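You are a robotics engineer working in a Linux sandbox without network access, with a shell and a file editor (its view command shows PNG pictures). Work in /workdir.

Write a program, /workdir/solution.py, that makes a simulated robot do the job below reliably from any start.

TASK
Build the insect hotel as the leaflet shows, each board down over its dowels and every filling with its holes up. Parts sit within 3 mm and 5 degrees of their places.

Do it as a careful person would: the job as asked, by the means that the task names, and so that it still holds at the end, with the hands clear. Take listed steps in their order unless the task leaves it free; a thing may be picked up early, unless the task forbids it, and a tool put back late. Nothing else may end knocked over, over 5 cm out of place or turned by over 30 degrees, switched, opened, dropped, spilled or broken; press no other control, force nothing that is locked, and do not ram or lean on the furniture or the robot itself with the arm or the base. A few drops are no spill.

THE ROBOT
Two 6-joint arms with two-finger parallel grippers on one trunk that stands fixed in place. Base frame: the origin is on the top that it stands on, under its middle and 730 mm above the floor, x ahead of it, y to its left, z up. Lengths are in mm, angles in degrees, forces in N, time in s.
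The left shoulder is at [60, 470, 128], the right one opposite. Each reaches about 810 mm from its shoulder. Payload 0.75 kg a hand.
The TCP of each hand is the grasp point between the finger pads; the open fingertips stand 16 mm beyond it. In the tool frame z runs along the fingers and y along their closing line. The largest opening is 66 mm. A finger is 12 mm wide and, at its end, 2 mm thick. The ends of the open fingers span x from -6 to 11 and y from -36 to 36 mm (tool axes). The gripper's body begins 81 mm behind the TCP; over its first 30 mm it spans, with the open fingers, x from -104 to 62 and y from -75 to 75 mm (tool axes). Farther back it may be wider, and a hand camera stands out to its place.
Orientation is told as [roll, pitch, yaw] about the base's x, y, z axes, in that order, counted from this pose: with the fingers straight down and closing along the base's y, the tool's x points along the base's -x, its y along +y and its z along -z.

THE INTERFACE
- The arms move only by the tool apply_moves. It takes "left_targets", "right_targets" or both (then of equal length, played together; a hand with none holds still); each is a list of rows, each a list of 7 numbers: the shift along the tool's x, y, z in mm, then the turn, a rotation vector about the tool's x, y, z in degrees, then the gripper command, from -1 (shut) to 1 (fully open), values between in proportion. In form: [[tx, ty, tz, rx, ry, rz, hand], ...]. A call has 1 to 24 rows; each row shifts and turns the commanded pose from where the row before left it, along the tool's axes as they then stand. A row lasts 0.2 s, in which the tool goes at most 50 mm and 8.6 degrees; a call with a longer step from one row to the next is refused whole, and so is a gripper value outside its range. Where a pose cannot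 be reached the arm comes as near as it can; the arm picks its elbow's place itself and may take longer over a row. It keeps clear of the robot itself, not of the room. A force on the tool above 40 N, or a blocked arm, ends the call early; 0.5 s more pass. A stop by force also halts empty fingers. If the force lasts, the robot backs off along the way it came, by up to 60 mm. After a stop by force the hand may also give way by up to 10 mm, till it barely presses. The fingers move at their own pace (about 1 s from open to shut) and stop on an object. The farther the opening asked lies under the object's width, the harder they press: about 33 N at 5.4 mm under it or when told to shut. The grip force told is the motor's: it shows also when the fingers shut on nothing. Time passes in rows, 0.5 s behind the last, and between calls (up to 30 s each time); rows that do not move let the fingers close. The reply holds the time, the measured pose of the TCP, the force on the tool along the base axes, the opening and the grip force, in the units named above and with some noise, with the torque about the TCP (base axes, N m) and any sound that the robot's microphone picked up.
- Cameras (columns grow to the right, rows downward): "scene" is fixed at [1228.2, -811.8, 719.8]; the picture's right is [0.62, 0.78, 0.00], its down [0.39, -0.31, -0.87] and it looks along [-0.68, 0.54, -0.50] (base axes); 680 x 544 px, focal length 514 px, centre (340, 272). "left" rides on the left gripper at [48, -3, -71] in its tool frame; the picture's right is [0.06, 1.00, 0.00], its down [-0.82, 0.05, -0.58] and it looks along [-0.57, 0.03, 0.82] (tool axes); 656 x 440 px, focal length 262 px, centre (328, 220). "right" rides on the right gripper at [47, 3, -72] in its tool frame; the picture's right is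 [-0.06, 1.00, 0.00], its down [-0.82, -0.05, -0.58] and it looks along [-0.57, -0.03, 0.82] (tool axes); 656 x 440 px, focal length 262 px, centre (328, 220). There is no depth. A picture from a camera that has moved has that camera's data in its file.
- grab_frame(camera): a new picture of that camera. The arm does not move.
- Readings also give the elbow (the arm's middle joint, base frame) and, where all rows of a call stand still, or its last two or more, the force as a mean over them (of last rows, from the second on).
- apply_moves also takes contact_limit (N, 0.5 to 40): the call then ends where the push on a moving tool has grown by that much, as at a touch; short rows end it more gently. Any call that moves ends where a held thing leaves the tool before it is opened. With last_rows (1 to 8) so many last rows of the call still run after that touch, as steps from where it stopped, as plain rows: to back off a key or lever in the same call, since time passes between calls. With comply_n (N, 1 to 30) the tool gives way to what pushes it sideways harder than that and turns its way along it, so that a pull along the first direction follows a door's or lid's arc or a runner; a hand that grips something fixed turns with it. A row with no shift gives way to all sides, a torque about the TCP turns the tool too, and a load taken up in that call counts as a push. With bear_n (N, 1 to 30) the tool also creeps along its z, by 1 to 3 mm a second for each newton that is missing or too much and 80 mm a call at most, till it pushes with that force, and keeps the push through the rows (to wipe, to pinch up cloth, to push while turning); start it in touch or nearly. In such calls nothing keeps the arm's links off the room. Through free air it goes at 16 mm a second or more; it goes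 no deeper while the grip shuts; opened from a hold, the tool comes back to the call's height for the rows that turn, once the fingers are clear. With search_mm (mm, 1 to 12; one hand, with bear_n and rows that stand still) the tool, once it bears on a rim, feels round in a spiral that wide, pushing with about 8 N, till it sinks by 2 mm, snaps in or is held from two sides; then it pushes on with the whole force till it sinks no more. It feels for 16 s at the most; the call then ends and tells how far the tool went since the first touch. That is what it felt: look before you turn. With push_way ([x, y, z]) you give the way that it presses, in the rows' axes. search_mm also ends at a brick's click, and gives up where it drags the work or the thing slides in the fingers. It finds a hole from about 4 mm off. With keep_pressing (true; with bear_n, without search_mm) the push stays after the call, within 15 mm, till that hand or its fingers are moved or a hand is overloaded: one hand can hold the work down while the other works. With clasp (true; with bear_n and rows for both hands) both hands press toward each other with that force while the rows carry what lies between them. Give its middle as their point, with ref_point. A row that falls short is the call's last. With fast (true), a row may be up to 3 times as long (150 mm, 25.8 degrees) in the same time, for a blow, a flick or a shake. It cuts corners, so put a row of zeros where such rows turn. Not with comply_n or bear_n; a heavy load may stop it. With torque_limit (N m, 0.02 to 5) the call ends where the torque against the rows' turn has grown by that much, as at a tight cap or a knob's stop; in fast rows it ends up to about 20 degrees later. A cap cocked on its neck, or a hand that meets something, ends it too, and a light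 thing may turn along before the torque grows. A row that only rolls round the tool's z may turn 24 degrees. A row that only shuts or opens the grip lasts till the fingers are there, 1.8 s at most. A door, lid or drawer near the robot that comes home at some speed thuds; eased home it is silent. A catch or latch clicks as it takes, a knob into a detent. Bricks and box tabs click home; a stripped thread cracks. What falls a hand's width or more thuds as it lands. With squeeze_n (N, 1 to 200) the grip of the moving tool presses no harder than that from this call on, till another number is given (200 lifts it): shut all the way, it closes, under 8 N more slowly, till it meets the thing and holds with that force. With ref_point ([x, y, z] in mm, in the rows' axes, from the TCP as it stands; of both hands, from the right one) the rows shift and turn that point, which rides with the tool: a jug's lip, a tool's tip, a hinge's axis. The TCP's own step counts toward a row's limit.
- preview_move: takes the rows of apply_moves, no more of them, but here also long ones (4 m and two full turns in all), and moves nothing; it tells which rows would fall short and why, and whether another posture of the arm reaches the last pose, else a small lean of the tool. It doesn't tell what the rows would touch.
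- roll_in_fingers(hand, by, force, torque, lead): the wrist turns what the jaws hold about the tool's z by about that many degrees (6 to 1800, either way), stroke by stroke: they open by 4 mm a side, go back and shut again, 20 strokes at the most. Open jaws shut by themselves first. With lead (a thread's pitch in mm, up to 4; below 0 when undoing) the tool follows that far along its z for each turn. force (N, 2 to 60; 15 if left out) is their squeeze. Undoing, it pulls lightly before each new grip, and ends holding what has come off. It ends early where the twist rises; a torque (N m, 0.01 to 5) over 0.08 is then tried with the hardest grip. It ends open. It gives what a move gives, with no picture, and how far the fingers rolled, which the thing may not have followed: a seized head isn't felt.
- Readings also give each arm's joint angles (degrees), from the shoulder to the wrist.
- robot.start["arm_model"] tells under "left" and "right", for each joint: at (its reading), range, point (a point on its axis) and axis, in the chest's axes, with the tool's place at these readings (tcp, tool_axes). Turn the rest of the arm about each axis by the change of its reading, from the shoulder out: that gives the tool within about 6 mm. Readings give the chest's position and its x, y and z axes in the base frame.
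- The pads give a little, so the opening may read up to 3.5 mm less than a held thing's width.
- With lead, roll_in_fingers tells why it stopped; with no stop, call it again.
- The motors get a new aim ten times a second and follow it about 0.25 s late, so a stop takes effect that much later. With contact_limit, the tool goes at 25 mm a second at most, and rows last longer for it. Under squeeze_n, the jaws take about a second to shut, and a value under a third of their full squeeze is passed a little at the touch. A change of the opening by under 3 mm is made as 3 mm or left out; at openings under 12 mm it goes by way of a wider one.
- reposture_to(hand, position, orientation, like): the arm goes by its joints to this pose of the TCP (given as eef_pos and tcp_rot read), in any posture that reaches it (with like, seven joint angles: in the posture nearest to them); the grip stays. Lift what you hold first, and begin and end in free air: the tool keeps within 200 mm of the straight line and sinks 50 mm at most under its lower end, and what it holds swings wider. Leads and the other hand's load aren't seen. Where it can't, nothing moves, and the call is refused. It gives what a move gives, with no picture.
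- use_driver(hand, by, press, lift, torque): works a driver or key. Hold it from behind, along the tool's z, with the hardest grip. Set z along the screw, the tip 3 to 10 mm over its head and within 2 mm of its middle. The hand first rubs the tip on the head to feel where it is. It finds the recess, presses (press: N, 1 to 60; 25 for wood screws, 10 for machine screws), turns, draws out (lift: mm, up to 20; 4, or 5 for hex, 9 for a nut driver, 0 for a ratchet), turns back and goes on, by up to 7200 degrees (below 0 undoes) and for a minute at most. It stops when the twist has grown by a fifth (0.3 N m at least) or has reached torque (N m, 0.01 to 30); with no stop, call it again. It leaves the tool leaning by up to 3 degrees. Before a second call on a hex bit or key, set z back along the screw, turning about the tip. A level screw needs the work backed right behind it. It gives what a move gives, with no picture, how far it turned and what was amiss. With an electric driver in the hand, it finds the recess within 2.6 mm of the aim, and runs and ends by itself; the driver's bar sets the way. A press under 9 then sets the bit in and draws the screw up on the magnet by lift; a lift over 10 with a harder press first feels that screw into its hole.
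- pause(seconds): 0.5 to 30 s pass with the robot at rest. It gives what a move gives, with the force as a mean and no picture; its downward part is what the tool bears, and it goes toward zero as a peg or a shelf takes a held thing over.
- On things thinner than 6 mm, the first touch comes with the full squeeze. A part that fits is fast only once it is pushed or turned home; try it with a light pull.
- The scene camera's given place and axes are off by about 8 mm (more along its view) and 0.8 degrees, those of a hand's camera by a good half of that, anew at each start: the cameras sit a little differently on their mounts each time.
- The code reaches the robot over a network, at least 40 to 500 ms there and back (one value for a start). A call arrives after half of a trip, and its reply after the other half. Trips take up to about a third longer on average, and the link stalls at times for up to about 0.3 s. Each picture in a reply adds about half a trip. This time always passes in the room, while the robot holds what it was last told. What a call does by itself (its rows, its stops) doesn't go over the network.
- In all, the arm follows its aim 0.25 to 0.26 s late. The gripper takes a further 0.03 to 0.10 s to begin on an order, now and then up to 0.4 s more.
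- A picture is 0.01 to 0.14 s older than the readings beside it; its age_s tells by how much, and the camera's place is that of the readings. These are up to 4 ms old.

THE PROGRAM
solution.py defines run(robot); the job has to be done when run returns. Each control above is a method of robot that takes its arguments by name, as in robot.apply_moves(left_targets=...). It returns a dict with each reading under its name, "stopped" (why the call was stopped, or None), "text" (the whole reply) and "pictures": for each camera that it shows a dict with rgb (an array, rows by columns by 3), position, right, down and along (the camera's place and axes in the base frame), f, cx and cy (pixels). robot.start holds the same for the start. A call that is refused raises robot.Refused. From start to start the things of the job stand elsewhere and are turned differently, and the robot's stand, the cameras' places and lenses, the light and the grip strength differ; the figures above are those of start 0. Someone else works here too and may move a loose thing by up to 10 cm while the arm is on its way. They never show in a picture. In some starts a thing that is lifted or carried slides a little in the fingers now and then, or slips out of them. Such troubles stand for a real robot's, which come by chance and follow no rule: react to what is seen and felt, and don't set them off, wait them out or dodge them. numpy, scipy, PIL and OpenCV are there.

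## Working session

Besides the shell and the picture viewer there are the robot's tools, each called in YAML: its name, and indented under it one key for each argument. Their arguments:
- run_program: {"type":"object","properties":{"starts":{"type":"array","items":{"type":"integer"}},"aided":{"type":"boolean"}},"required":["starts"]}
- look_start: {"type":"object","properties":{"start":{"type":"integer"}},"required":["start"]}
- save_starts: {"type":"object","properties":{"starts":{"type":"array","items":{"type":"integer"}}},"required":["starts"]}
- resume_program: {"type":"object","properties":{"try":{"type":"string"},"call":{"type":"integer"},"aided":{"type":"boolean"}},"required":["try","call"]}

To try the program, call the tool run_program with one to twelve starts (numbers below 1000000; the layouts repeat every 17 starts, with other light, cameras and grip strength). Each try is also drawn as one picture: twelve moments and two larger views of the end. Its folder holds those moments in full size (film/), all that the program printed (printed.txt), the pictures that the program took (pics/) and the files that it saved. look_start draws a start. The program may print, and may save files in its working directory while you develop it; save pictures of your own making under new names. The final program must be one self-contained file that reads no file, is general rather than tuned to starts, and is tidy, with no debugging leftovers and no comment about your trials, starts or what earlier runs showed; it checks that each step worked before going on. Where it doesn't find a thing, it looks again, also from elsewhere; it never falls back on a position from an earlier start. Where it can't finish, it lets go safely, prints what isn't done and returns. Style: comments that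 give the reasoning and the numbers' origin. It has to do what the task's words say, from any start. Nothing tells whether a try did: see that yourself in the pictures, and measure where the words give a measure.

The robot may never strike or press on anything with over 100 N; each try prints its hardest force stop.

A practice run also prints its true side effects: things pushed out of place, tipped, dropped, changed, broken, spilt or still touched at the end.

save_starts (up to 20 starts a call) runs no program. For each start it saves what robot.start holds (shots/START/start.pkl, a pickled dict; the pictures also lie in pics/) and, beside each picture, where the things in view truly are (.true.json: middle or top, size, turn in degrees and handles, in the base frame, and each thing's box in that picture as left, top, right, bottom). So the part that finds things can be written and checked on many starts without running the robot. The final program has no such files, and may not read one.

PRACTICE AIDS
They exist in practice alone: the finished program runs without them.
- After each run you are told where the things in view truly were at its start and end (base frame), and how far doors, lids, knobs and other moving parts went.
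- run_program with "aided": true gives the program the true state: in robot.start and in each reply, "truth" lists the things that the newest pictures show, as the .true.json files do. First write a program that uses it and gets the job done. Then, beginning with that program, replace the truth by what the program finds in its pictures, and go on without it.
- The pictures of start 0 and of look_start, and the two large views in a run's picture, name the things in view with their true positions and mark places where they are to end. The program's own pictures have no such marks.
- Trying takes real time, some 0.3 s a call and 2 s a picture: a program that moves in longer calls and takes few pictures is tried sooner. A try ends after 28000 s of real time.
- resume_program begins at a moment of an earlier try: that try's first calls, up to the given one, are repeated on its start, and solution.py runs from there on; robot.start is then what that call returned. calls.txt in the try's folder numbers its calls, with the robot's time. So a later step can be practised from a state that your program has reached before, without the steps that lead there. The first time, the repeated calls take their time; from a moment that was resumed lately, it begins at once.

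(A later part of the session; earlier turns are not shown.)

View /workdir/w/v.png

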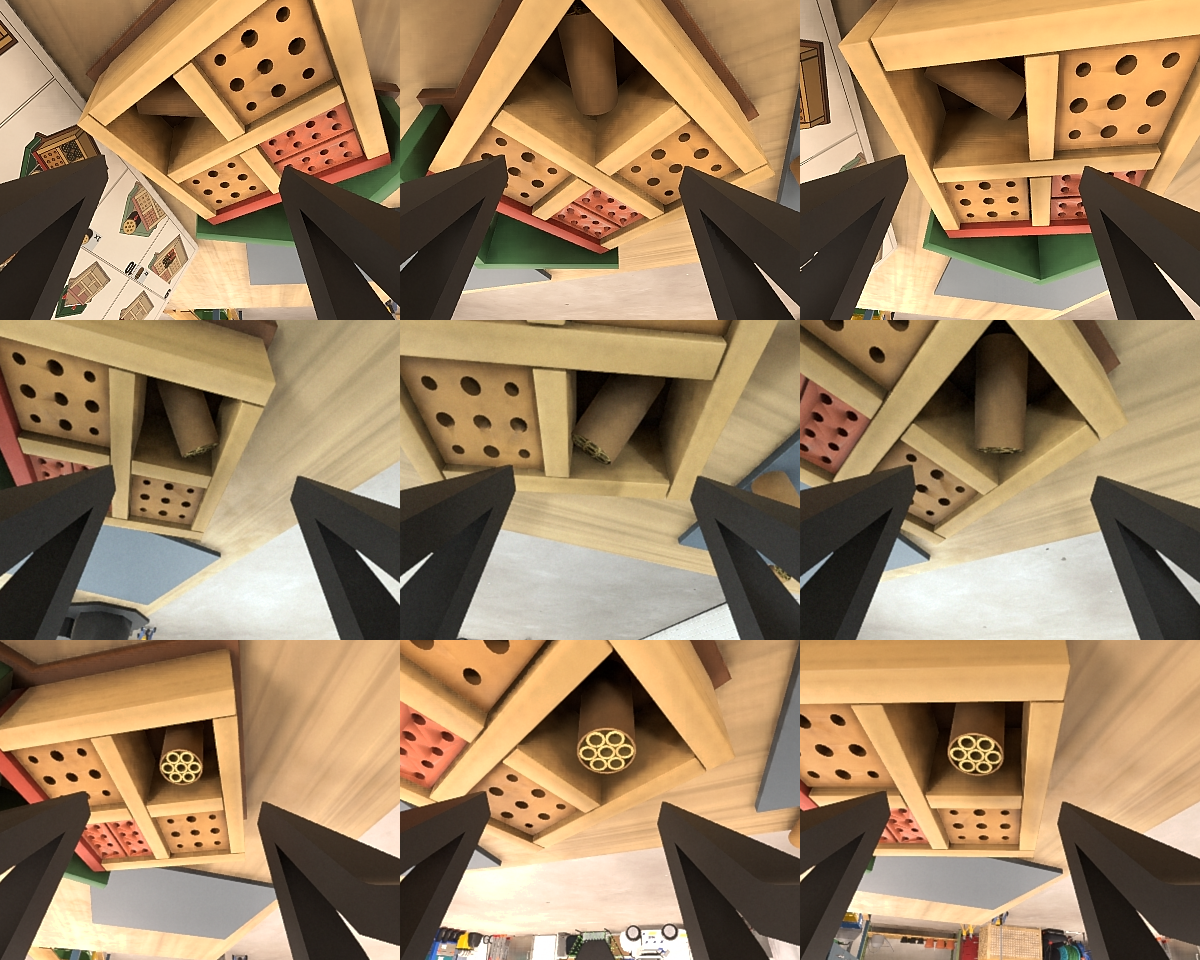

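```bash
cd /workdir; cat src/45_sift.py src/55_plan.py
```

```text
# ---------------------------------------------------------------------------------------------
# Finding a part that has fallen and may lean any way: many poses are tried at random against
# what the known things leave unexplained in the pictures, and the best ones are bred on.
# ---------------------------------------------------------------------------------------------

class Clues:
    """Maps of a view: how far the nearest unexplained edge of each direction is, and what the known things hide."""

    WAYS = 12

    def __init__(self, view, known):
        self.view = view
        h, w = view.hidden.shape
        depth, colour = view.cast(known, np.mgrid[:h:4, :w:4][::-1].reshape(2, -1).T + 1.5)
        cells = np.arange(h)[:, None] // 4 * math.ceil(w / 4) + np.arange(w) // 4
        self.depth, self.expected = np.float32(depth[cells]), np.float32(colour[cells])
        self.depth[view.hidden > 0] = 0
        self.depth[[0, -1]] = self.depth[:, [0, -1]] = 0
        light = 100 * np.log(cv2.GaussianBlur(view.rgb, (0, 0), 1) + 10)
        dx, dy = (cv2.Sobel(light, cv2.CV_32F, *d) for d in ((1, 0), (0, 1)))
        # The thresholds are steps of about 4 and 7 % in any colour.
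        rows, columns = np.nonzero(cv2.Canny(np.int16(10 * dx), np.int16(10 * dy), 100, 170, L2gradient=True))
        slope = (dx + 1j * dy)[rows, columns]
        ways = np.angle((slope**2).sum(1)) / (2 * np.pi) * self.WAYS
        marks = [view.marks(thing, [other for other in known if other is not thing], True) for thing in known]
        uv, across = (np.concatenate([mark[k] for mark in marks]) for k in (1, 2))
        self.far = np.empty((self.WAYS, h, w), np.float32)
        for k, far in enumerate(self.far):
            blank = np.ones((h, w), np.uint8)
            blank[tuple(np.compress(abs(wrap(ways - k, self.WAYS)) < 1, [rows, columns], 1))] = 0
            far[:] = cv2.distanceTransform(blank, cv2.DIST_L2, 3)
            old = np.zeros((h, w), np.uint8)
            for point, normal in zip(*(a[abs(wrap(bearing(across.T) - 15 * k, 180)) < 15] for a in (uv, across))):
                cv2.line(old, *(np.int32(point + side * normal[::-1] * [1, -1]) for side in (-4, 4)), 1, 5)
            # An edge that a known thing explains counts as neither for nor against.
            far[old > 0] = -1

    def paint(self, solid):
        """Sets the map of how much better the colours of this solid explain each pixel than those expected."""
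        own = np.min([unlike(self.view.tints, paint) for paint in np.unique(solid.tints, axis=0)], 0)
        odd = np.clip(unlike(self.view.tints, self.expected) - 1.2, 0, 1)
        self.colour = odd * np.clip(2.5 - own, 0, 1) - np.clip(own - 2, 0, 1)

    def judge(self, R, t, edges, inner, slack):
        """The sum of the evidence for many poses of a solid, given as points of its edges and its inside."""
        back = inv(self.view.T).astype(np.float32)
        R, t = back[:3, :3] @ R, place(back, t).astype(np.float32)
        x, y, z = np.moveaxis(R @ np.r_[edges[:, 0], inner].T + t[..., None], 1, 0)
        z, (h, w), n = np.maximum(z, 1), self.depth.shape, len(edges)
        x, y = x / z, y / z
        at = (np.clip(self.view.f * y + self.view.c[1] + 0.5, 0, h - 1).astype(np.int32) * w
              + np.clip(self.view.f * x + self.view.c[0] + 0.5, 0, w - 1).astype(np.int32))
        free = self.depth.take(at) > z - 3
        eye = -(t[:, None] @ R)[:, 0]
        first, second = (eye @ edges[:, k].T > (edges[:, 0] * edges[:, k]).sum(1) for k in (2, 3))
        shown = free[:, :n] & ((first ^ second) | first & ((edges[:, 2] * edges[:, 3]).sum(1) < 0.6))
        dx, dy, dz = np.moveaxis(R @ edges[:, 1].T, 1, 0)
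        way = np.arctan2(x[:, :n] * dz - dx, dy - y[:, :n] * dz) * (self.WAYS / np.pi) + 2 * self.WAYS + 0.5
        far = self.far.take(way.astype(np.int32) % self.WAYS * (h * w) + at[:, :n])
        rim = np.where(far < 0, 0.2, np.maximum(1 - 1.5 * far / slack, -0.5))
        return (rim * shown).sum(1) / n + 0.4 * (self.colour.take(at[:, n:]) * free[:, n:]).mean(1)


def sift(clues, kind, known, centre, span):
    """A few poses near the centre that the clues speak for, best first."""
    solid, random = SHAPES[kind].solids[0], np.random.default_rng(0)
    edges = np.float32(solid.edges - np.outer([1, 0, 0, 0], solid.centre))
    corners = solid.points - solid.centre
    for clue in clues:
        clue.paint(solid)

    def scores(R, t, marks, slack):
        evenly = np.linspace(0, len(edges) - 1, marks, dtype=int)
        some = edges[random.permutation(len(edges))[:marks] if kind in ROUND else evenly]
        inner, R = np.float32(0.75 * some[::marks // 8, 0]), np.float32(R)
        total = np.concatenate([sum(clue.judge(R[k:k + 5000], t[k:k + 5000], some, inner, slack) for clue in clues)
                                for k in range(0, len(R), 5000)])
        # It rests on something no higher than the hotel.
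        low = (R[:, 2] @ corners.T).min(1) + t[:, 2]
        return total - 0.1 * np.maximum(np.maximum(-6 - low, low - 85), 0)

    t = np.array(grid(*(np.arange(-span, span, 8) + c for c in centre[:2]), 0))
    t = np.concatenate([t + z * Z for z in range(6, 120, 8)])
    # Its middle has to show its colour, or to be hidden.
    point = np.zeros((1, 4, 3), np.float32)
    hull = sum(clue.judge(np.float32([np.eye(3)] * len(t)), t, point, point[0, :1], 1) for clue in clues)
    weights = np.exp(np.clip(4 * hull, -9, 3)) * (depth_in(known, t) < 0)
    t = t[random.choice(len(t), 150000, p=weights / weights.sum())]
    R = Rotation.random(len(t), random).as_matrix()
    worth = scores(R, t, 32, 14)
    for keep, slack in zip(np.geomspace(6000, 100, 12).astype(int), np.geomspace(14, 3, 12)):
        best = np.argsort(-worth)[:keep]
        R, t = np.repeat(R[best], 8, 0), np.repeat(t[best], 8, 0)
        # Of each pose's eight offspring the first stays as it is.
        steps = 0.45 * slack * random.normal(size=(len(t), 6)) * (random.random(len(t)) * (np.arange(len(t)) % 8 > 0))[:, None]
        R, t = R @ turn(steps[:, 3:] * 2 * [1.6, 1, 1]), t + steps[:, :3]
        worth = scores(R, t, 48, slack).reshape(-1, 8)
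        best = 8 * np.arange(len(worth)) + worth.argmax(1)
        R, t, worth = R[best], t[best], worth.max(1)
    found = []
    for k in np.argsort(-worth):
        T = pose(t[k] - R[k] @ solid.centre, R[k])
        if all(KDTree(place(other, solid.points)).query(place(T, solid.points))[0].max() > 8 for other in found):
            found.append(T)
    return found[:5]


def rummage(views, kind, known, centre):
    """A part of this kind near the centre, in any pose, or None. What only looks a little like it is set aside."""
    decoys = []
    for _ in range(2):
        clues = [Clues(view, known + decoys) for view in views]
        options = [Reading(kind, T, views, known) for T in sift(clues, kind, known + decoys, centre, 160)]
        for reading in sorted(options, key=lambda reading: -reading.worth):
            if reading.good and reading.share > 0.7 and all(overlap(reading.thing, o) < 4 for o in known):
                return righted(reading, views, known).thing
        decoys.append(options[0].thing)
    return None


# ---------------------------------------------------------------------------------------------
# Planning. The arms reach the whole bench only with the hand leaning outward, so a part may have to
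# be put down and taken anew on its way, and the hotel is drawn towards the arm that works on it.
# ---------------------------------------------------------------------------------------------

def let_go_height(kind):
    """The fingers have no room in a cell, so a filling is let go when it is at least this far in."""
    return 0 if kind in BOARDS else 28 if kind == 'log' else 22


class Grips:
    """The ways to pinch a kind of part: tool poses T in its frame, with widths, depths and costs.

    Those that can put it into the hotel have a family; within one they differ only by the part's symmetry.
    """

    def __init__(self, kind):
        size, rows, families = SIZES[kind], [], {}
        frames = [rot('Z', yaw) for yaw in range(0, 360, 15 if kind in ROUND else 90)]
        for R in frames + ([] if kind in ROUND else [rot('X', 90), rot('X', -90)]):
            length, width, height = size if kind in ROUND else abs(size @ R).round(1)
            if width > WIDE - 1.5:
                continue
            middle = pose(size[2] / 2 * Z, R)
            spots = (0, 20 - length / 2, length / 2 - 20) if length > 100 else (0,)
            for tilt, x in itertools.product(range(-180, 180, 10), spots):
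                way = rot('Y', -tilt) @ -Z
                inside = 0.5 / max(abs(way[0]) / (length + 2 * x * np.sign(way[0])), abs(way[2]) / height)
                # On a board that lies flat, the fingertips go nearly down to the ground.
                for depth in {min(depth, inside + 3 * abs(way).max()**4) for depth in (14, 27)}:
                    tip = x * X - way * (inside - depth)
                    if kind in ROUND:
                        tip[0] = 3 * way[0]     # past the axis, or the fingers would squeeze it out
                    rows.append((middle @ tool(tip, 0, tilt), width, depth, 10 + 0.4 * norm(tip), -1))
            if R[2, 2] > 0.5 and (kind not in BOARDS or width == THICK):
                for tilt, x, depth, cost in self.pinches(kind, length):
                    tip = np.array([x + (kind in ROUND) * tilt / 15, 0, height / 2 - depth])
                    family = families.setdefault((width, tilt, cost), len(families))
                    rows.append((middle @ tool(tip, 0, tilt), width, depth, 0.3 * abs(tilt - 20) + cost, family))
        self.T, self.width, self.depth, self.cost, self.family = map(np.array, zip(*rows))

    @staticmethod
    def pinches(kind, length):
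        """How to pinch a part's top: with what tilt, how far from its middle, how deep, and at what cost."""
        for tilt in range(0, 46, 5):
            if kind in BOARDS:
                # So near to its end that the camera sees that end down to its foot.
                near = min(min(34, 40 - tilt / 3) - length / 2, 0)
                yield from [(tilt, near, 15, 0), (tilt, near - 10, 15, 8), (tilt, near - 4, 9, 12)]
            else:
                yield from [(tilt, 0, 10, 0)] + [(tilt, -12, 10, 14)] * bool(kind not in ROUND and length > 30)


GRIPS = {kind: Grips(kind) for kind in SIZES}
# At the end of its reach the hand may come at a part a little askew: the closing fingers square it.
SKEWS = np.array([0, 5, -5, 10, -10, 15, -15, 21, -21])
SKEWED = np.array([twisted(np.eye(4), np.r_[0, 0, 0, skew, 0, 0], TIP) for skew in SKEWS])


def open_for(width):
    """The boards stand close together; the leaflet's thin card is known least well."""
    return min(WIDE, width + (11 if width == THICK else 16 if width > THICK else 40))


def way_out(T):
    """The direction, as near to straight up as may be, in which fingers at this pose slide off what is between them."""
    way = Z - 2 * abs(T[2, 1]) * T[:3, 2]
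    return unit(way - (way @ T[:3, 1]) * T[:3, 1])


def put_strain(arm, kind, T, slack=0):
    """The strain of lowering a part into the hotel, for the tool poses at which it would sit."""
    return np.maximum(*(arm.strain(shifted(T, lift * Z), slack) for lift in (let_go_height(kind), 70)))


def rest_costs(arm, rest, hold):
    """The cost of putting a part down, for poses of the part and of the tool. The more upright it is, the better."""
    return 2 * arm.strain(shifted(hold, 5 * Z), -3) + 30 * (1 - rest[..., 2, 2])


@functools.cache
def fitting_grips(n):
    """The grips with which the hand has room among the earlier parts when it puts in the nth."""
    (kind, goal), grips = GOALS[n], GRIPS[GOALS[n][0]]
    earlier = [Thing(hotel_shape([Thing(SHAPES[kind], T) for kind, T in GOALS[:n]]), np.eye(4))]
    hands = shifted(goal, let_go_height(kind) * Z) @ grips.T
    return [g for g in np.flatnonzero(grips.family >= 0)
            if depth_in(earlier, place(hands[g], hand_points(grips.width[g] + 10))).max() < -2]


def put_costs(arm, n, hotel, things):
    """The cost of putting in the nth part by each grip, with the hotel at this pose among these things."""
    (kind, goal), fit = GOALS[n], fitting_grips(n)
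    hands, costs = hotel @ goal @ GRIPS[kind].T, np.full(len(GRIPS[kind].T), np.inf)
    costs[fit] = put_strain(arm, kind, hands[fit])
    tall = [thing for thing in things if thing.kind not in SIZES and thing.kind != 'mat']
    for g in np.flatnonzero(np.isfinite(costs)):
        room = arm.clearance(arm.joints_for(shifted(hands[g], let_go_height(kind) * Z)), tall, WIDE)
        costs[g] += np.inf if room < 8 else max(20 - room, 0)
    return costs


# An arm takes a part by a grip, with a skew, and puts it at T: in the hotel if this is its last move.
Move = namedtuple('Move', 'arm part cost grip skew T last')


class Planner:
    """Finds a part's way to its goal, by way of some resting poses if need be."""

    def __init__(self, arm, part, goal, at_goal, rests, things, jitter):
        self.arm, self.part, self.goal, self.rests, self.things = arm, part, goal, rests, things
        self.grips = grips = GRIPS[part.kind]
        self.costs = grips.cost + jitter(len(grips.cost))
        self.twins = np.where(grips.family[:, None] == grips.family, at_goal, np.inf).argmin(1)
        at_rest = np.full((len(rests), len(grips.T)), np.inf)
        for costs, rest in zip(at_rest, rests):
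            level = (abs(grips.T[:, :3, 1] @ rest[2, :3]) < 0.1) & (grips.T[:, :3, 2] @ rest[2, :3] < 0.1)
            costs[level] = rest_costs(arm, rest, rest @ grips.T[level]) + self.costs[level]
        at_rest += jitter(len(at_rest))[:, None]
        # Working back from the goal: the cost of going on from each resting pose and grip, with so many moves to come.
        self.onward = [np.where(grips.family[self.twins] == grips.family, at_goal[self.twins], np.inf)[None]]
        for _ in range(3):
            self.onward.append(at_rest + (at_rest + self.onward[-1].min(0, initial=np.inf)).min(1)[:, None])
        self.known = {}

    def room(self, T, g):
        return self.arm.clearance(self.arm.joints_for(T), self.things, open_for(self.grips.width[g]))

    def leads_on(self, rest, g, moves):
        if not np.isfinite(self.onward[moves][rest, g]) or self.room(self.rests[rest] @ self.grips.T[g], g) < 2:
            return False
        if (rest, moves) not in self.known:
            self.known[rest, moves] = self.cheapest(self.rests[rest], moves - 1)
        return self.known[rest, moves] is not None

    def cheapest(self, T, moves):
        """The best move from this pose after which so many more are needed, or None."""
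        grips, best, part = self.grips, None, Thing(self.part.shape, T)
        picks = (T @ grips.T)[:, None] @ SKEWED
        # Fingers that close at a slant have to lever the part off the bench.
        totals = (self.arm.strain(picks) + 1.5 * abs(SKEWS) + 40 * abs(picks[..., 2, 1]) + 1000 * moves
                  + (self.costs + self.onward[moves].min(0, initial=np.inf))[:, None])
        # Askew, one finger reaches less deep than the other.
        totals[np.outer(grips.width / 2, np.tan(np.radians(abs(SKEWS)))) > grips.depth[:, None] - 5] = np.inf
        # A few points of the hand weed out most grips that have no room.
        g, k = np.nonzero(np.isfinite(totals))
        coarse = FINGER[::13]
        few = np.reshape([both_fingers(coarse, open_for(width)) for width in grips.width[g]], (len(g), 2 * len(coarse), 3))
        few = few @ np.swapaxes(picks[g, k, :3, :3], 1, 2) + picks[g, k, None, :3, 3]
        depths = depth_in(self.things + [part], few.reshape(-1, 3), 1).reshape(few.shape[:2])
        totals[g, k] += np.where(depths.max(1) > 0, np.inf, 0)
        for g, k in zip(*np.unravel_index(np.argsort(totals, None)[:500], totals.shape)):
            limit = best.cost if best else np.inf
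            if totals[g, k] >= limit:
                break
            fingers = place(picks[g, k], np.concatenate(both_fingers(FINGER, open_for(grips.width[g]))))
            if depth_in([part], fingers).max() > -min(2, (WIDE - grips.width[g]) / 3):
                continue
            room = self.room(picks[g, k], g)
            for out in (12, 28, 50) if room > 1.2 else ():
                room = min(room, self.room(self.arm.above(picks[g, k], out, way_out(T @ grips.T[g])), g))
            cost = totals[g, k] + 5 * max(6 - room, 0)
            if room > 1.2 and cost < limit:
                if moves == 0:
                    best = Move(self.arm, self.part, cost, g, k, self.goal @ grips.T[self.twins[g]] @ inv(grips.T[g]), True)
                for rest in np.argsort(self.onward[moves][:, g])[:12] if moves else ():
                    if self.leads_on(rest, g, moves):
                        best = Move(self.arm, self.part, cost, g, k, self.rests[rest], False)
                        break
        return best

    def first_move(self):
        return next(filter(None, (self.cheapest(self.part.T, moves) for moves in range(4))), None)


class Floor:
    """The bench from above: how far each point is from the things and from the bench's edge."""

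    def __init__(self, centre, bench, things, overhang):
        self.plan = Plan(centre, 640, 5)
        taken = np.zeros(self.plan.xy.shape[:2], np.uint8)
        for thing in things:
            for solid in thing.shape.solids:
                self.paint(taken, place(thing.T, solid.points))
        for shoulder in SHOULDER.values():
            self.paint(taken, circle(110, 16, shoulder[:2]))
        top = self.paint(np.zeros_like(taken), bench)
        self.room = np.minimum(self.distance(1 - taken), self.distance(top) - self.distance(1 - top) + overhang)

    def paint(self, image, points):
        return cv2.fillConvexPoly(image, cv2.convexHull(self.plan.cells(points).round().astype(np.int32)), 1)

    def distance(self, mask):
        return self.plan.cell * cv2.distanceTransform(mask, cv2.DIST_L2, 5) - self.plan.cell / 2

    def routes(self, T, outline, turning):
        """The poses to which an outline at T can be dragged, the cost of getting there, and each one's forerunner.

        The floor's centre is the point that it turns about. The grid has steps of 10 mm, which cost 10,
        and of 7.5 degrees, whose cost is given.
        """
        centre, steps, yaws = self.plan.corner + 640, np.arange(-36, 37), np.arange(48) * 7.5
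        rim = np.array([p for a, b in zip(outline, np.roll(outline, 1, 0)) for p, _ in strokes(a, b, 10)] + list(outline))
        turned = np.array([twisted(T, np.r_[0, 0, 0, 0, 0, yaw], np.r_[centre, 0]) for yaw in yaws])
        room = np.full((48, 73, 73), np.inf)
        for layer, P in zip(room, turned):
            for column, row in self.plan.cells(place(P, np.c_[rim, 0 * rim[:, 0]])).round().astype(int):
                np.minimum(layer, self.room[row - 72:row + 73:2, column - 72:column + 73:2], out=layer)
        free = np.pad(room[:, 1:-1, 1:-1] >= min(5, room[0, 36, 36]), ((0, 0), (1, 1), (1, 1)))
        number, nodes = np.cumsum(free).reshape(free.shape) - 1, np.argwhere(free)
        toll, links = 1 + (np.maximum(25 - room[free], 0) / 6)**2, []
        for step in itertools.product((-1, 0, 1), repeat=3):
            other = tuple(((nodes + step) % free.shape).T)
            here = np.flatnonzero(free[other])
            links.append((norm(np.multiply(step, (turning, 10, 10))) * toll[number[other][here]], here, number[other][here]))
        lengths, sources, ends = map(np.concatenate, zip(*links))
        cost, before = dijkstra(csr_matrix((lengths, (sources, ends)), (len(nodes),) * 2),
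                                indices=number[0, 36, 36], return_predecessors=True)
        poses = turned[nodes[:, 0]]
        poses[:, :2, 3] += 10 * steps[nodes[:, :0:-1]]
        return poses, cost + 10 * toll, before


def hotel_handles(built):
    """Where the hotel can be held for dragging, as (tool pose, width, cost): by two dowels or by a wall."""
    handles = []
    for a, b in itertools.permutations(bare_dowels(built), 2):
        if norm(a - b) < 51:
            for tilt in range(0, 56, 5):
                tip = np.r_[(a + b) / 2 + tilt / 30 * unit(b - a)[::-1] * [1, -1], THICK + 2 + tilt / 12]
                handles.append((tool(tip, bearing(b - a) - 90, tilt), norm(a - b) + 6))
    for part in built[:len(WALLS)]:
        length, _, height = SIZES[part.kind]
        for x, heading, tilt in itertools.product((-0.28, 0, 0.28) if length > 100 else (0,), (0, 180), range(0, 46, 5)):
            handles.append((part.T @ tool(np.array([x * length, 0, height - 15]), heading, tilt), THICK))
    hotel = [Thing(hotel_shape(built), np.eye(4))]
    return [(T, width, 0.1 * norm(T[:2, 3] - MIDDLE[:2]) - 10 * T[2, 2] + 500 * (width != THICK)) for T, width in handles
            if depth_in(hotel, place(T, hand_points(open_for(width)))).max() < -1.6]


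def leaflet_handles():
    """The card is pinched by its faces, at its top edge."""
    return [(pose(R=rot('Y', -30)) @ tool(np.array([-1.5, y, 277]), heading, tilt), 3.0, 0.2 * abs(y) + 0.2 * abs(tilt))
            for y in range(-180, 181, 30) for heading in (90, -90) for tilt in range(-30, 46, 15)]
```

```bash
cd /workdir; cat src/35_parts.py; cat src/50_move.py
```

```text
# ---------------------------------------------------------------------------------------------
# The kit. Sizes were measured on the parts; each shape has its origin in the middle of its foot.
# The hotel's frame lies under the middle cross board, on the bench, with y towards the gable.
# ---------------------------------------------------------------------------------------------

THICK = 12.0            # of all boards; the dowels stand as high again
MAT = 9.0               # the height of the two mats on which the parts stand
RACK, TRAY = rectangle(256, 286), rectangle(256, 256)
BOARDS = {'side': (131.4, 55, 'pine'), 'cross': (118, 55, 'pine'), 'divider': (52, 55, 'pine'),
          'ceiling': (144, 55, 'red'), 'long roof': (130.2, 64, 'green'), 'short roof': (117.5, 64, 'green')}
# The leaflet's steps 2 to 6, in their order: the places of the boards.
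WALLS = [*[('side', flat(x, -6, 90, THICK)) for x in (-66, 66)],
         *[('cross', flat(0, y, 0, THICK)) for y in (-66, 0)],
         *[('divider', flat(0, y, 90, THICK)) for y in (-33, 33)],
         ('ceiling', flat(0, 66, 0, THICK)),
         ('long roof', flat(-41.7, 111.9, 45, THICK)), ('short roof', flat(46.25, 107.35, -45, THICK))]
# Steps 7 to 10. The four cells are 54 mm square; the log has 2 mm to spare all round in the gable.
FILLINGS = [*[('block', flat(x, x, 0, THICK)) for x in (-33, 33)],
            *[('brick', flat(-33, 33 + y, 0, THICK)) for y in (13.5, -13.5)],
            *[('reeds', flat(33 + x, -33 + y, 0, THICK)) for x in (-13.5, 13.5) for y in (-13.5, 13.5)],
            ('log', flat(0, 102.5, 0, THICK))]
GOALS = WALLS + FILLINGS
BETWEEN = ('cross', 'divider', 'block', 'brick', 'reeds', 'log')       # these go in between walls
BASE = [[(-79.4, -77.8), (79.4, -77.8), (79.4, 69.5), (-79.4, 69.5)],
        [(-79.9, 52), (79.9, 52), (97.6, 69.5), (0, 167.4), (-97.6, 69.5)]]
BASE_OUTLINE = np.array([BASE[0][0], BASE[0][1], *BASE[1][1:], BASE[1][0]])
MIDDLE = np.array([0, 32, 0])       # of the smallest circle round the back board


def dowels(kind, T):
    """A board's two dowels stand 13 mm from its ends."""
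    return place(T, np.outer([-1, 1], X) * (BOARDS[kind][0] / 2 - 13))[:, :2]


def dowel(at):
    rings = ((3.1, THICK), (3.1, 21.7), (1.9, 2 * THICK))
    return Solid([(*p, z) for r, z in rings for p in circle(r, 12, at)], 'pine')


def grid(xs, ys, z):
    return [(x, y, z) for x in xs for y in ys]


SIZES = {kind: np.array([length, THICK, height]) for kind, (length, height, _) in BOARDS.items()}
SIZES.update(block=np.array([53.0, 53, 50]), brick=np.array([53.0, 26, 50]),
             reeds=np.array([26.0, 26, 50]), log=np.array([57.0, 57, 50]))
ROUND = ('reeds', 'log')
SHAPES = {kind: Shape([prism(rectangle(length, THICK), 0, height, paint, step=3)],
                      holes=np.c_[dowels(kind, np.eye(4)), [0, 0]])
          for kind, (length, height, paint) in BOARDS.items()}
SHAPES.update(
    block=Shape([prism(rectangle(53, 53), 0, 50, 'block', step=3)], holes=grid((-16.5, 0, 16.5), (-16.5, 0, 16.5), 50)),
    brick=Shape([prism(rectangle(53, 26), 0, 50, 'brick', step=3)], holes=grid((-18.2, -6.1, 6.1, 18.2), (-5.5, 5.5), 50)),
    reeds=Shape([prism(circle(13, 20), 0, 50, 'sleeve', top='cane', step=3)]),
    # The log's bark is 2 mm thick, so its bright top is a little smaller than the log.
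    log=Shape([Solid([(*p, z) for r, z in ((28.5, 0.7), (28.5, 47.5), (26.3, 50)) for p in circle(r, 32)],
                     'bark', 'grain', 3.5)], holes=[(0, 0, 50)]))


def drilled(kind, radii):
    """A filling with the rims of its holes, which show from near by."""
    shape = SHAPES[kind]
    holes = [50 * Z] if kind in ROUND else shape.holes
    return Shape(shape.solids, [(hole + radius * np.r_[way, 0], np.cross(Z, np.r_[way, 0]), Z, (0.05, 0.1, -0.4))
                                for hole, radius in zip(holes, radii) for way in circle(1, 8)], shape.holes)


def shaded(kind):
    """A board in the fingers: the hand's shade makes its top darker than its sides.

    Its short edges tell how it has swung, so they get as many marks as the long ones.
    """
    length, height, paint = BOARDS[kind]
    solid = prism(rectangle(length, THICK), 0, height, paint, step=5, least=10)
    solid.tints = solid.tints - np.outer(solid.planes[:, 2] > 0.5, 0.18 * Z)
    return Shape([solid])


DRILLED = dict(block=drilled('block', [3, 4, 3, 4, 4, 4, 3, 4, 3]), brick=drilled('brick', [2.7] * 8),
               reeds=drilled('reeds', [3]), log=drilled('log', [3.7]))
IN_HAND = {kind: shaded(kind) for kind in BOARDS} | DRILLED
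# In its cell the outline of a block or brick is not to be told from the rims of the walls, but its holes are.
BUILT_IN = SHAPES | DRILLED | {kind: Shape([], DRILLED[kind].drawn) for kind in ('block', 'brick')}


def moved(solid, T):
    copy = Solid.__new__(Solid)
    copy.points, copy.centre = place(T, solid.points), place(T, solid.centre)
    copy.radius, copy.tints = solid.radius, solid.tints
    normals = solid.planes[:, :3] @ T[:3, :3].T
    copy.planes = np.c_[normals, solid.planes[:, 3] - normals @ T[:3, 3]]
    copy.edges = solid.edges @ T[:3, :3].T + np.outer([1, 0, 0, 0], T[:3, 3])
    return copy


def bare_dowels(built):
    return [at for kind, T in WALLS[len(built):] for at in dowels(kind, T)]


def hotel_shape(built):
    """The back board with the parts that are built in, and the dowels that are still bare."""
    solids = [prism(outline, 0, THICK, 'back') for outline in BASE]
    solids += [moved(solid, part.T) for part in built for solid in part.shape.solids]
    return Shape(solids + [dowel(at) for at in bare_dowels(built)])


BARE = hotel_shape([])
# The leaflet is a 420 x 300 mm card that leans back by 30 degrees on two gussets, over a flap on the bench.
LEAN = rot('Y', -30) @ Z
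CARD = [y * Y + h * LEAN + t * (rot('Y', -30) @ X) for y in (-210, 210) for h in (0, 300) for t in (0, -3)]
FOOTPRINT = rectangle(190, 420) - [95, 0]
GUSSETS = [p + y * Y for p in (-3 * X, -180 * X, 234 * LEAN) for y in (-127, 127)]
LEAFLET = Shape([Solid(CARD, 'card', step=10), Solid(GUSSETS, 'card', step=50), prism(FOOTPRINT, 0, 2, 'card', step=50)])

# A finger, with y counted from its inner face: the three straight edges that its camera sees
# against the room, and two hulls that cover all of it.
FINGER_EDGES = [[(8.33, 2.19, 16.73), (16.85, 17.83, -22.92)], [(-1.43, 0, 16.68), (8.22, 0, 16.56)],
                [(-18.04, 4.25, -33.96), (-1.33, 0, 16.86)]]
FINGER_HULLS = [[(8.3, 0, 16.7), (8.3, 2.2, 16.7), (-1.4, 0, 16.8), (-1.4, 2.2, 16.8), (20, 4.4, -39),
                 (20, 23.5, -37), (-23.5, 5.5, -50), (-20, 24, -50)],
                [(20, 4.4, -39), (23, 28, -40), (21, 34, -52), (12, 95, -56), (-40, 95, -50), (-40, 5.5, -56)]]


def both_fingers(points, gap):
    return [(np.array(points) + gap / 2 * Y) * (1, side, 1) for side in (1, -1)]


def finger_edges(gap):
    drawn = []
    for edge in FINGER_EDGES:
        for side, ends in zip((1, -1), both_fingers(edge, gap)):
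            drawn += [(p, d, unit(MOUNT['left'][:3, 3] - p), side * np.array([0.05, 0.08, 0.3]))
                      for p, d in strokes(*ends, 2.0)]
    return Shape([], drawn)


class Stance:
    """A way in which a part rests: the patch of it that shows from above, and the poses that look so."""

    def __init__(self, kind, R):
        size, solid = SIZES[kind], SHAPES[kind].solids[0]
        length, width, height = abs(R @ size)
        self.kind, self.upright = kind, R[2, 2] > 0.5
        self.outline, self.height, self.period = rectangle(length, width), height, 180
        self.tint = solid.tints[(solid.planes[:, :3] @ R[2]).argmax()]
        if kind in ROUND and self.upright:
            self.outline, self.period = circle(length / 2, 12), 1
        elif kind in ROUND:
            self.height = height / 2
        rest = pose(height / 2 * Z - R @ (size[2] / 2 * Z), R)
        if self.upright:
            self.rests = [rest, pose(height * Z, rot('X', 180))]
        else:
            step = 360 if kind in ROUND else 90 if kind == 'block' else 180
            self.rests = [rest @ flat(0, 0, yaw) for yaw in range(0, 360, step)]


def flips(kind):
    """The poses, in a part's own frame, at which it looks nearly the same but for its holes."""
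    size, turns = SIZES[kind], [rot('X', 180), *(rot(axis, angle) for axis in 'XY' for angle in (90, -90))]
    middle = pose(size[2] / 2 * Z)
    return [middle @ pose(R=R) @ inv(middle) for R in turns if abs(abs(R @ size) - size).max() < 4]


STANCES = [Stance(kind, R) for kind, size in SIZES.items()
           for R in [np.eye(3), rot('YZ', (90, 90)), rot('Y', 90)][:2 if size[0] == size[1] else 3]]


# ---------------------------------------------------------------------------------------------
# Moving an arm
# ---------------------------------------------------------------------------------------------

# Friction lets each joint trail its command by about this many degrees, whichever way it turns.
PLAY = np.array([0.22, 1.25, 0.55, 0.35, 0.45, 0.3])
# How stiff the joints are, in N mm a degree.
STIFFNESS = np.array([750, 3200, 3000, 200, 600, 200])
# The gripper's body as the task describes it, and the post in the middle of the robot.
OUTLINE = rectangle(166, 150) - [21, 0]
BODY = np.array([(*p, z) for a, b in zip(OUTLINE, np.roll(OUTLINE, 1, 0)) for p, _ in strokes(a, b, 9) for z in (-81, -111)]
                + grid(np.linspace(-104, 62, 9), np.linspace(-75, 75, 9), -81))
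CORNERS = np.array(grid((-104, 62), (-75, 75), -81) + grid((-1.4, 8.3), (0,), 16.7))
POST = Thing(Shape([prism(circle(52, 8), 0, 110, 'finger'), prism(circle(25, 8), 0, 900, 'finger', step=300)]), np.eye(4))


def finger_cloud():
    """Points all over a finger: its blade tapers from the carriage to the tip."""
    tip, root = np.array(FINGER_HULLS[0])[[0, 1, 3, 2]], np.array(FINGER_HULLS[0])[[4, 5, 7, 6]]
    rings = [tip + k * (root - tip) for k in (0, 0.08, 0.17, 0.28, 0.4, 0.55, 0.7, 0.85, 1)]
    carriage = [(x, y, z) for x in (-24, 0, 23) for y in (5, 20, 34) for z in (-50, -68)] + [(23, 28, -40)]
    return np.concatenate(rings + [(r + np.roll(r, 1, 0)) / 2 for r in rings] + [carriage])


FINGER = finger_cloud()


def hand_points(gap):
    return np.concatenate([BODY, *both_fingers(FINGER, gap)])


class Arm:
    """One arm, moved in true coordinates: its readings are corrected by what its camera saw."""

    def __init__(self, robot, side):
        self.robot, self.side = robot, side
        self.offsets = np.zeros(6)          # true joint angles minus read ones
        self.mount = MOUNT[side].copy()     # true place of the camera on the tool
        self.fingers = None                 # the fit of the fingers that this place rests on
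        self.balance = np.zeros(3)          # this camera's colour cast
        self.way = np.zeros(6)              # the way in which each joint turned last
        self.gap = WIDE                     # commanded opening
        self.held = None                    # the thing in the fingers, posed in the tool's frame
        self.read(robot.start)
        self.aim = self.q.copy()            # commanded joint angles
        self.told_mount = inv(self.T) @ camera_pose(robot.start['pictures'][side])

    def read(self, reply):
        # The pose is told ten times as finely as the joint angles, so they are derived from it.
        R = rot('ZYX', reply[self.side + '_tcp_rot'][::-1]) @ DOWN
        self.q = joints(self.side, pose(reply[self.side + '_eef_pos'], R))
        self.opening = reply[self.side + '_opening']
        self.force = np.array(reply[self.side + '_ft_force'])

    # --- What the arm can do ---

    def pose_at(self, q):
        return limb(self.side, q + self.offsets)[2]

    def joints_for(self, T):
        return joints(self.side, T) - self.offsets

    @property
    def T(self):
        return self.pose_at(self.q)

    def heading(self, point):
        return bearing(np.asarray(point)[:2] - SHOULDER[self.side][:2])

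    def strain(self, T, slack=0):
        """How awkward one or many tool poses are; infinite beyond a joint's range or under the bench top."""
        q = self.joints_for(T)
        low = (T[..., 2, :3] @ CORNERS.T).min(-1) + T[..., 2, 3]
        fine = ((LOWEST - slack < q) & (q < HIGHEST + slack)).all(-1) & (low > 1 - 2 * slack) & (outreach(q) > 110 - 4 * slack)
        stretched = np.maximum(LOWEST + 14 - q, 0)[..., [2, 4]].sum(-1)
        return np.where(fine, stretched + 0.04 * abs(q[..., [3, 5]]).sum(-1), np.inf)

    def reaches(self, T, slack=0):
        return np.isfinite(self.strain(T, slack))

    def clearances(self, q, things, gap=None, load=False):
        """How far hand, links and, if asked, the held thing are from the bench and from each of the things."""
        elbow, wrist, T = limb(self.side, q + self.offsets)
        points = hand_points(self.gap or self.opening if gap is None else gap)
        if load and self.held:
            points = np.r_[points, place(self.held.T, self.held.shape.edges[::3, 0])]
        points = place(T, points)
        # The links as balls. The upper arm runs straight up to its crank, 60 mm behind the elbow.
        crank = SHOULDER[self.side] + 300 * rot('ZY', (q + self.offsets)[:2])[:, 2]
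        balls = np.concatenate([np.linspace(SHOULDER[self.side], crank, 12)[3:], np.linspace(elbow, wrist, 8),
                                np.linspace(wrist, T[:3, 3], 5)[1:2]])
        radii = np.array([28] * 7 + [45, 50, 58, 45] + [35] * 5 + [42, 42])
        depths = [max(depth_in([thing], points).max(), (depth_in([thing], balls, 90) + radii).max()) for thing in things]
        return np.r_[points[:, 2].min(), np.negative(depths)]

    def clearance(self, q, things, gap=None, load=False):
        return self.clearances(q, things, gap, load).min()

    # --- Moves ---

    def send(self, aims, **options):
        """Commands these joint angles one after the other."""
        rows, here = [], limb(self.side, self.aim)[2]
        for aim in aims:
            size = twist_to(here, limb(self.side, aim)[2])
            # A row may go 50 mm and 8.6 degrees.
            parts = int(max(norm(size[:3]) / 44, norm(size[3:]) / 7.5, abs(aim - self.aim).max() / 9)) + 1
            for q in np.linspace(self.aim, aim, parts + 1)[1:]:
                there = limb(self.side, q)[2]
                rows.append([*map(float, offset(here, there)), float(2 * self.gap / WIDE - 1)])
                here = there
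            self.aim = np.array(aim)
        for first in range(0, len(rows), 24):
            try:
                reply = self.robot.apply_moves(**{self.side + '_targets': rows[first:first + 24]}, **options)
                self.read(reply)
                stopped = reply['stopped'] or ('out of reach' if 'out of reach' in reply['text'] else None)
            except self.robot.Refused as refusal:
                stopped = f'refused: {refusal}'
            if stopped:
                self.way, self.aim = np.zeros(6), self.q.copy()
                raise Trouble(f'the {self.side} arm stopped: {stopped}')

    def follow(self, path, rest=1, tie=1.0, push=None):
        """Leads the joints along a path, commanding each ahead by its play and by what a push needs.

        Rows are relative, so in free air this share of the miss at the end is taken to be the command's.
        """
        aims, last = [], self.q
        for q in path:
            self.way = np.where(abs(q - last) > 0.02, np.sign(q - last), self.way)
            if not aims and tie and abs(last + PLAY * self.way - self.aim).max() > 0.1:
                aims.append(last + PLAY * self.way)
            aims.append(q + PLAY * self.way + (0 if push is None else self.bend(q, push)))
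            last = q
        self.send(aims + aims[-1:] * rest)
        self.aim = self.aim + tie * (self.q + PLAY * self.way - self.aim)

    def levers(self, q):
        """How far each joint moves the fingertips, in mm a degree."""
        return np.array([place(self.pose_at(q + 0.1 * e), TIP) - place(self.pose_at(q), TIP) for e in np.eye(6)]) / 0.1

    def bend(self, q, force):
        """How far the joints give way when the tool pushes with this force."""
        return np.degrees(self.levers(q)) @ force / STIFFNESS

    def veer(self, shift):
        """A joint step for a small shift sideways. It spares shoulder and elbow, whose play would lift the hand."""
        return np.linalg.pinv(self.levers(self.q)[:, :2].T * [1, 0, 0, 1, 1, 0]) @ shift[:2]

    def line(self, A, B, step):
        twist = twist_to(A, B)
        n = int(max(norm(twist[:3]) / step, norm(twist[3:]) / (step / 5))) + 1
        return [self.joints_for(twisted(A, twist * (i + 1) / n)) for i in range(n)]

    def swing(self, a, b):
        twist = twist_to(self.pose_at(a), self.pose_at(b))
        n = int(max(norm(twist[:3]) / 36, norm(twist[3:]) / 6.3, abs(b - a).max() / 8)) + 1
        return list(np.linspace(a, b, n + 1)[1:])

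    def slide(self, T, step=12.0, **options):
        """Goes straight to a pose."""
        if not self.reaches(T, 8):
            raise Trouble(f'the {self.side} arm does not reach')
        self.follow(self.line(self.T, T, step), **options)

    def ascent(self, T, height, way=Z):
        """Joint angles for lifting the tool; where the reach ends, the whole arm turns up about its shoulder."""
        path = [self.joints_for(T)]
        for step in np.outer(np.linspace(0, height, int(height / 15) + 2)[1:], way):
            if self.reaches(shifted(T, step), 4):
                path.append(self.joints_for(shifted(T, step)))
            else:
                short = T[2, 3] + step[2] - self.pose_at(path[-1])[2, 3]
                path.append(path[-1] - np.eye(6)[1] * np.degrees(short / norm((T[:3, 3] - SHOULDER[self.side])[:2])))
        return path[1:]

    def above(self, T, height, way=Z):
        return self.pose_at(self.ascent(T, height, way)[-1])

    def rise(self, height, way=Z):
        self.follow(self.ascent(self.T, height, way))

    def raised(self, q, angle):
        """The whole arm turned up about its shoulder, but with the wrist kept away from the waist's axis."""
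        up = q - angle * np.eye(6)[1]
        out = max(min(outreach(q), 150) - outreach(up), 0) * rot('Z', q[0] + self.offsets[0]) @ X
        return np.clip(np.r_[self.joints_for(shifted(self.pose_at(up), out))[:3], q[3:]], LOWEST - 8, HIGHEST + 8)

    def travel(self, T, things, rest=2):
        """Swings to a pose, with the arm raised on the way by as much as it takes to stay clear; else by a detour."""
        a, b, random = self.q, self.joints_for(T), np.random.default_rng(0)
        start, end = (self.clearances(q, things, load=True) for q in (a, b))
        margins = np.minimum(start, end) - 1
        ways = [[]] + [[self.raised(a, lift), self.raised(b, lift)] for lift in (4, 8, 14, 22, 32, 45, 60)]
        detours = a + random.random((60, 6)) * (b - a) + random.normal((0, -10, -10, 0, 0, 0), 15, (60, 6))
        least, best = [np.inf] * 3, None
        for stops in ways + [[q] for q in np.clip(detours, LOWEST, HIGHEST) if outreach(q) > 130]:
            if least[1 if len(stops) == 1 else 2] == 0:
                break
            path = [q for u, v in itertools.pairwise([a, *stops, b]) for q in self.swing(u, v)]
            rooms = np.min([self.clearances(q, things, load=True) for q in path], 0)
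            # What the path lacks of a bare, a fair and an ample berth; no thing needs more than it has at the ends.
            lacks = [max((np.minimum(margins, berth) - rooms).max(), 0) for berth in (3, 10, 25)]
            if lacks < least:
                least, best = lacks, path
        if least[0] > 3 or end.min() < -6:
            raise Trouble(f'no clear way for the {self.side} arm')
        self.follow(best, rest)

    def settle(self, T, within, tries):
        """Comes to rest exactly at a pose, with every joint's play taken up for going on downward.

        As on a machine tool, each try backs off and comes in alike, so the last miss can be taken off.
        A small miss is as much chance as bias, and only half of it is.
        """
        goal = self.joints_for(T)
        going = self.joints_for(shifted(T, -10 * Z)) - goal
        way = np.where(abs(going) > 0.05, np.sign(going), np.where(self.way == 0, 1, self.way))
        back = way * (0.15 + 0.35 * PLAY)
        for attempt in range(tries):
            if self.miss(T) < within and (self.way == way).all():
                break
            self.follow([goal - back, goal - back, goal - back / 2, goal], rest=2, tie=0.5 if attempt else 0.8)

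    def miss(self, T):
        """How far the held thing's foot, or else the fingertips, are from where T puts them; height counts less."""
        points = place(self.held.T, self.held.shape.foot) if self.held else TIP[None]
        return norm((place(self.T, points) - place(T, points)) * [1, 1, 0.25], axis=1).max()

    def sink(self, depth, firmness=0):
        """Goes straight down from a settled pose for as long as the tool follows; tells whether it got there."""
        start, lead, force = self.T, self.aim - self.q, self.force[2]
        for down in np.linspace(0, depth, math.ceil(depth / 4) + 1)[1:]:
            aim = self.joints_for(shifted(start, -down * Z)) + lead
            self.send([(self.aim + aim) / 2, aim, aim])
            # In free air the height scatters by 1 mm and the force by 1.5 N; a board swings in the fingers at 8 N.
            if max(self.T[2, 3] - (start[2, 3] - down), self.force[2] - force) > 4.5 + firmness:
                return False
        return True

    def relax(self):
        """Takes the strain out of the arm, so that it does not spring when it lets go."""
        self.send([self.q])
        self.way = np.zeros(6)

    def grip(self, gap, **options):
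        self.gap = gap
        self.send([self.aim], **options)

    # --- Pictures ---

    def snap(self):
        """A picture, and the joint readings that go with it."""
        picture = self.robot.grab_frame(camera=self.side)['pictures'][self.side]
        self.q = joints(self.side, camera_pose(picture) @ inv(self.told_mount))
        return picture, self.q, self.opening

    def view(self, picture, q, opening):
        T = self.pose_at(q)
        view = View(picture, T @ self.mount, self.balance)
        for hull in FINGER_HULLS:
            for points in both_fingers(hull, opening):
                view.hide(place(T, points))
        return view

    def look(self):
        return self.view(*self.snap())

    def vantage(self, target, distance, things, swing=0, tilt=0, spin=0):
        """The pose nearest to the wish from which the target shows just above the fingertips."""
        wishes = itertools.product((0, 8, 16, 24, 32, 40), (1, 0.6, 0.2), (1, 1.25, 1.6, 2))
        for more, part, times in sorted(wishes, key=lambda w: w[0] + 30 * (1 - w[1]) + 60 * (w[2] - 1)):
            R = rot('ZYZ', (self.heading(target) + part * swing, 180 - tilt - more, spin))
            T = pose(target - R @ place(self.mount, times * distance * unit((0, -0.25, 1))), R)
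            if self.reaches(T, -4) and self.clearance(self.joints_for(T), things, load=True) > 25:
                return T
        return None
```

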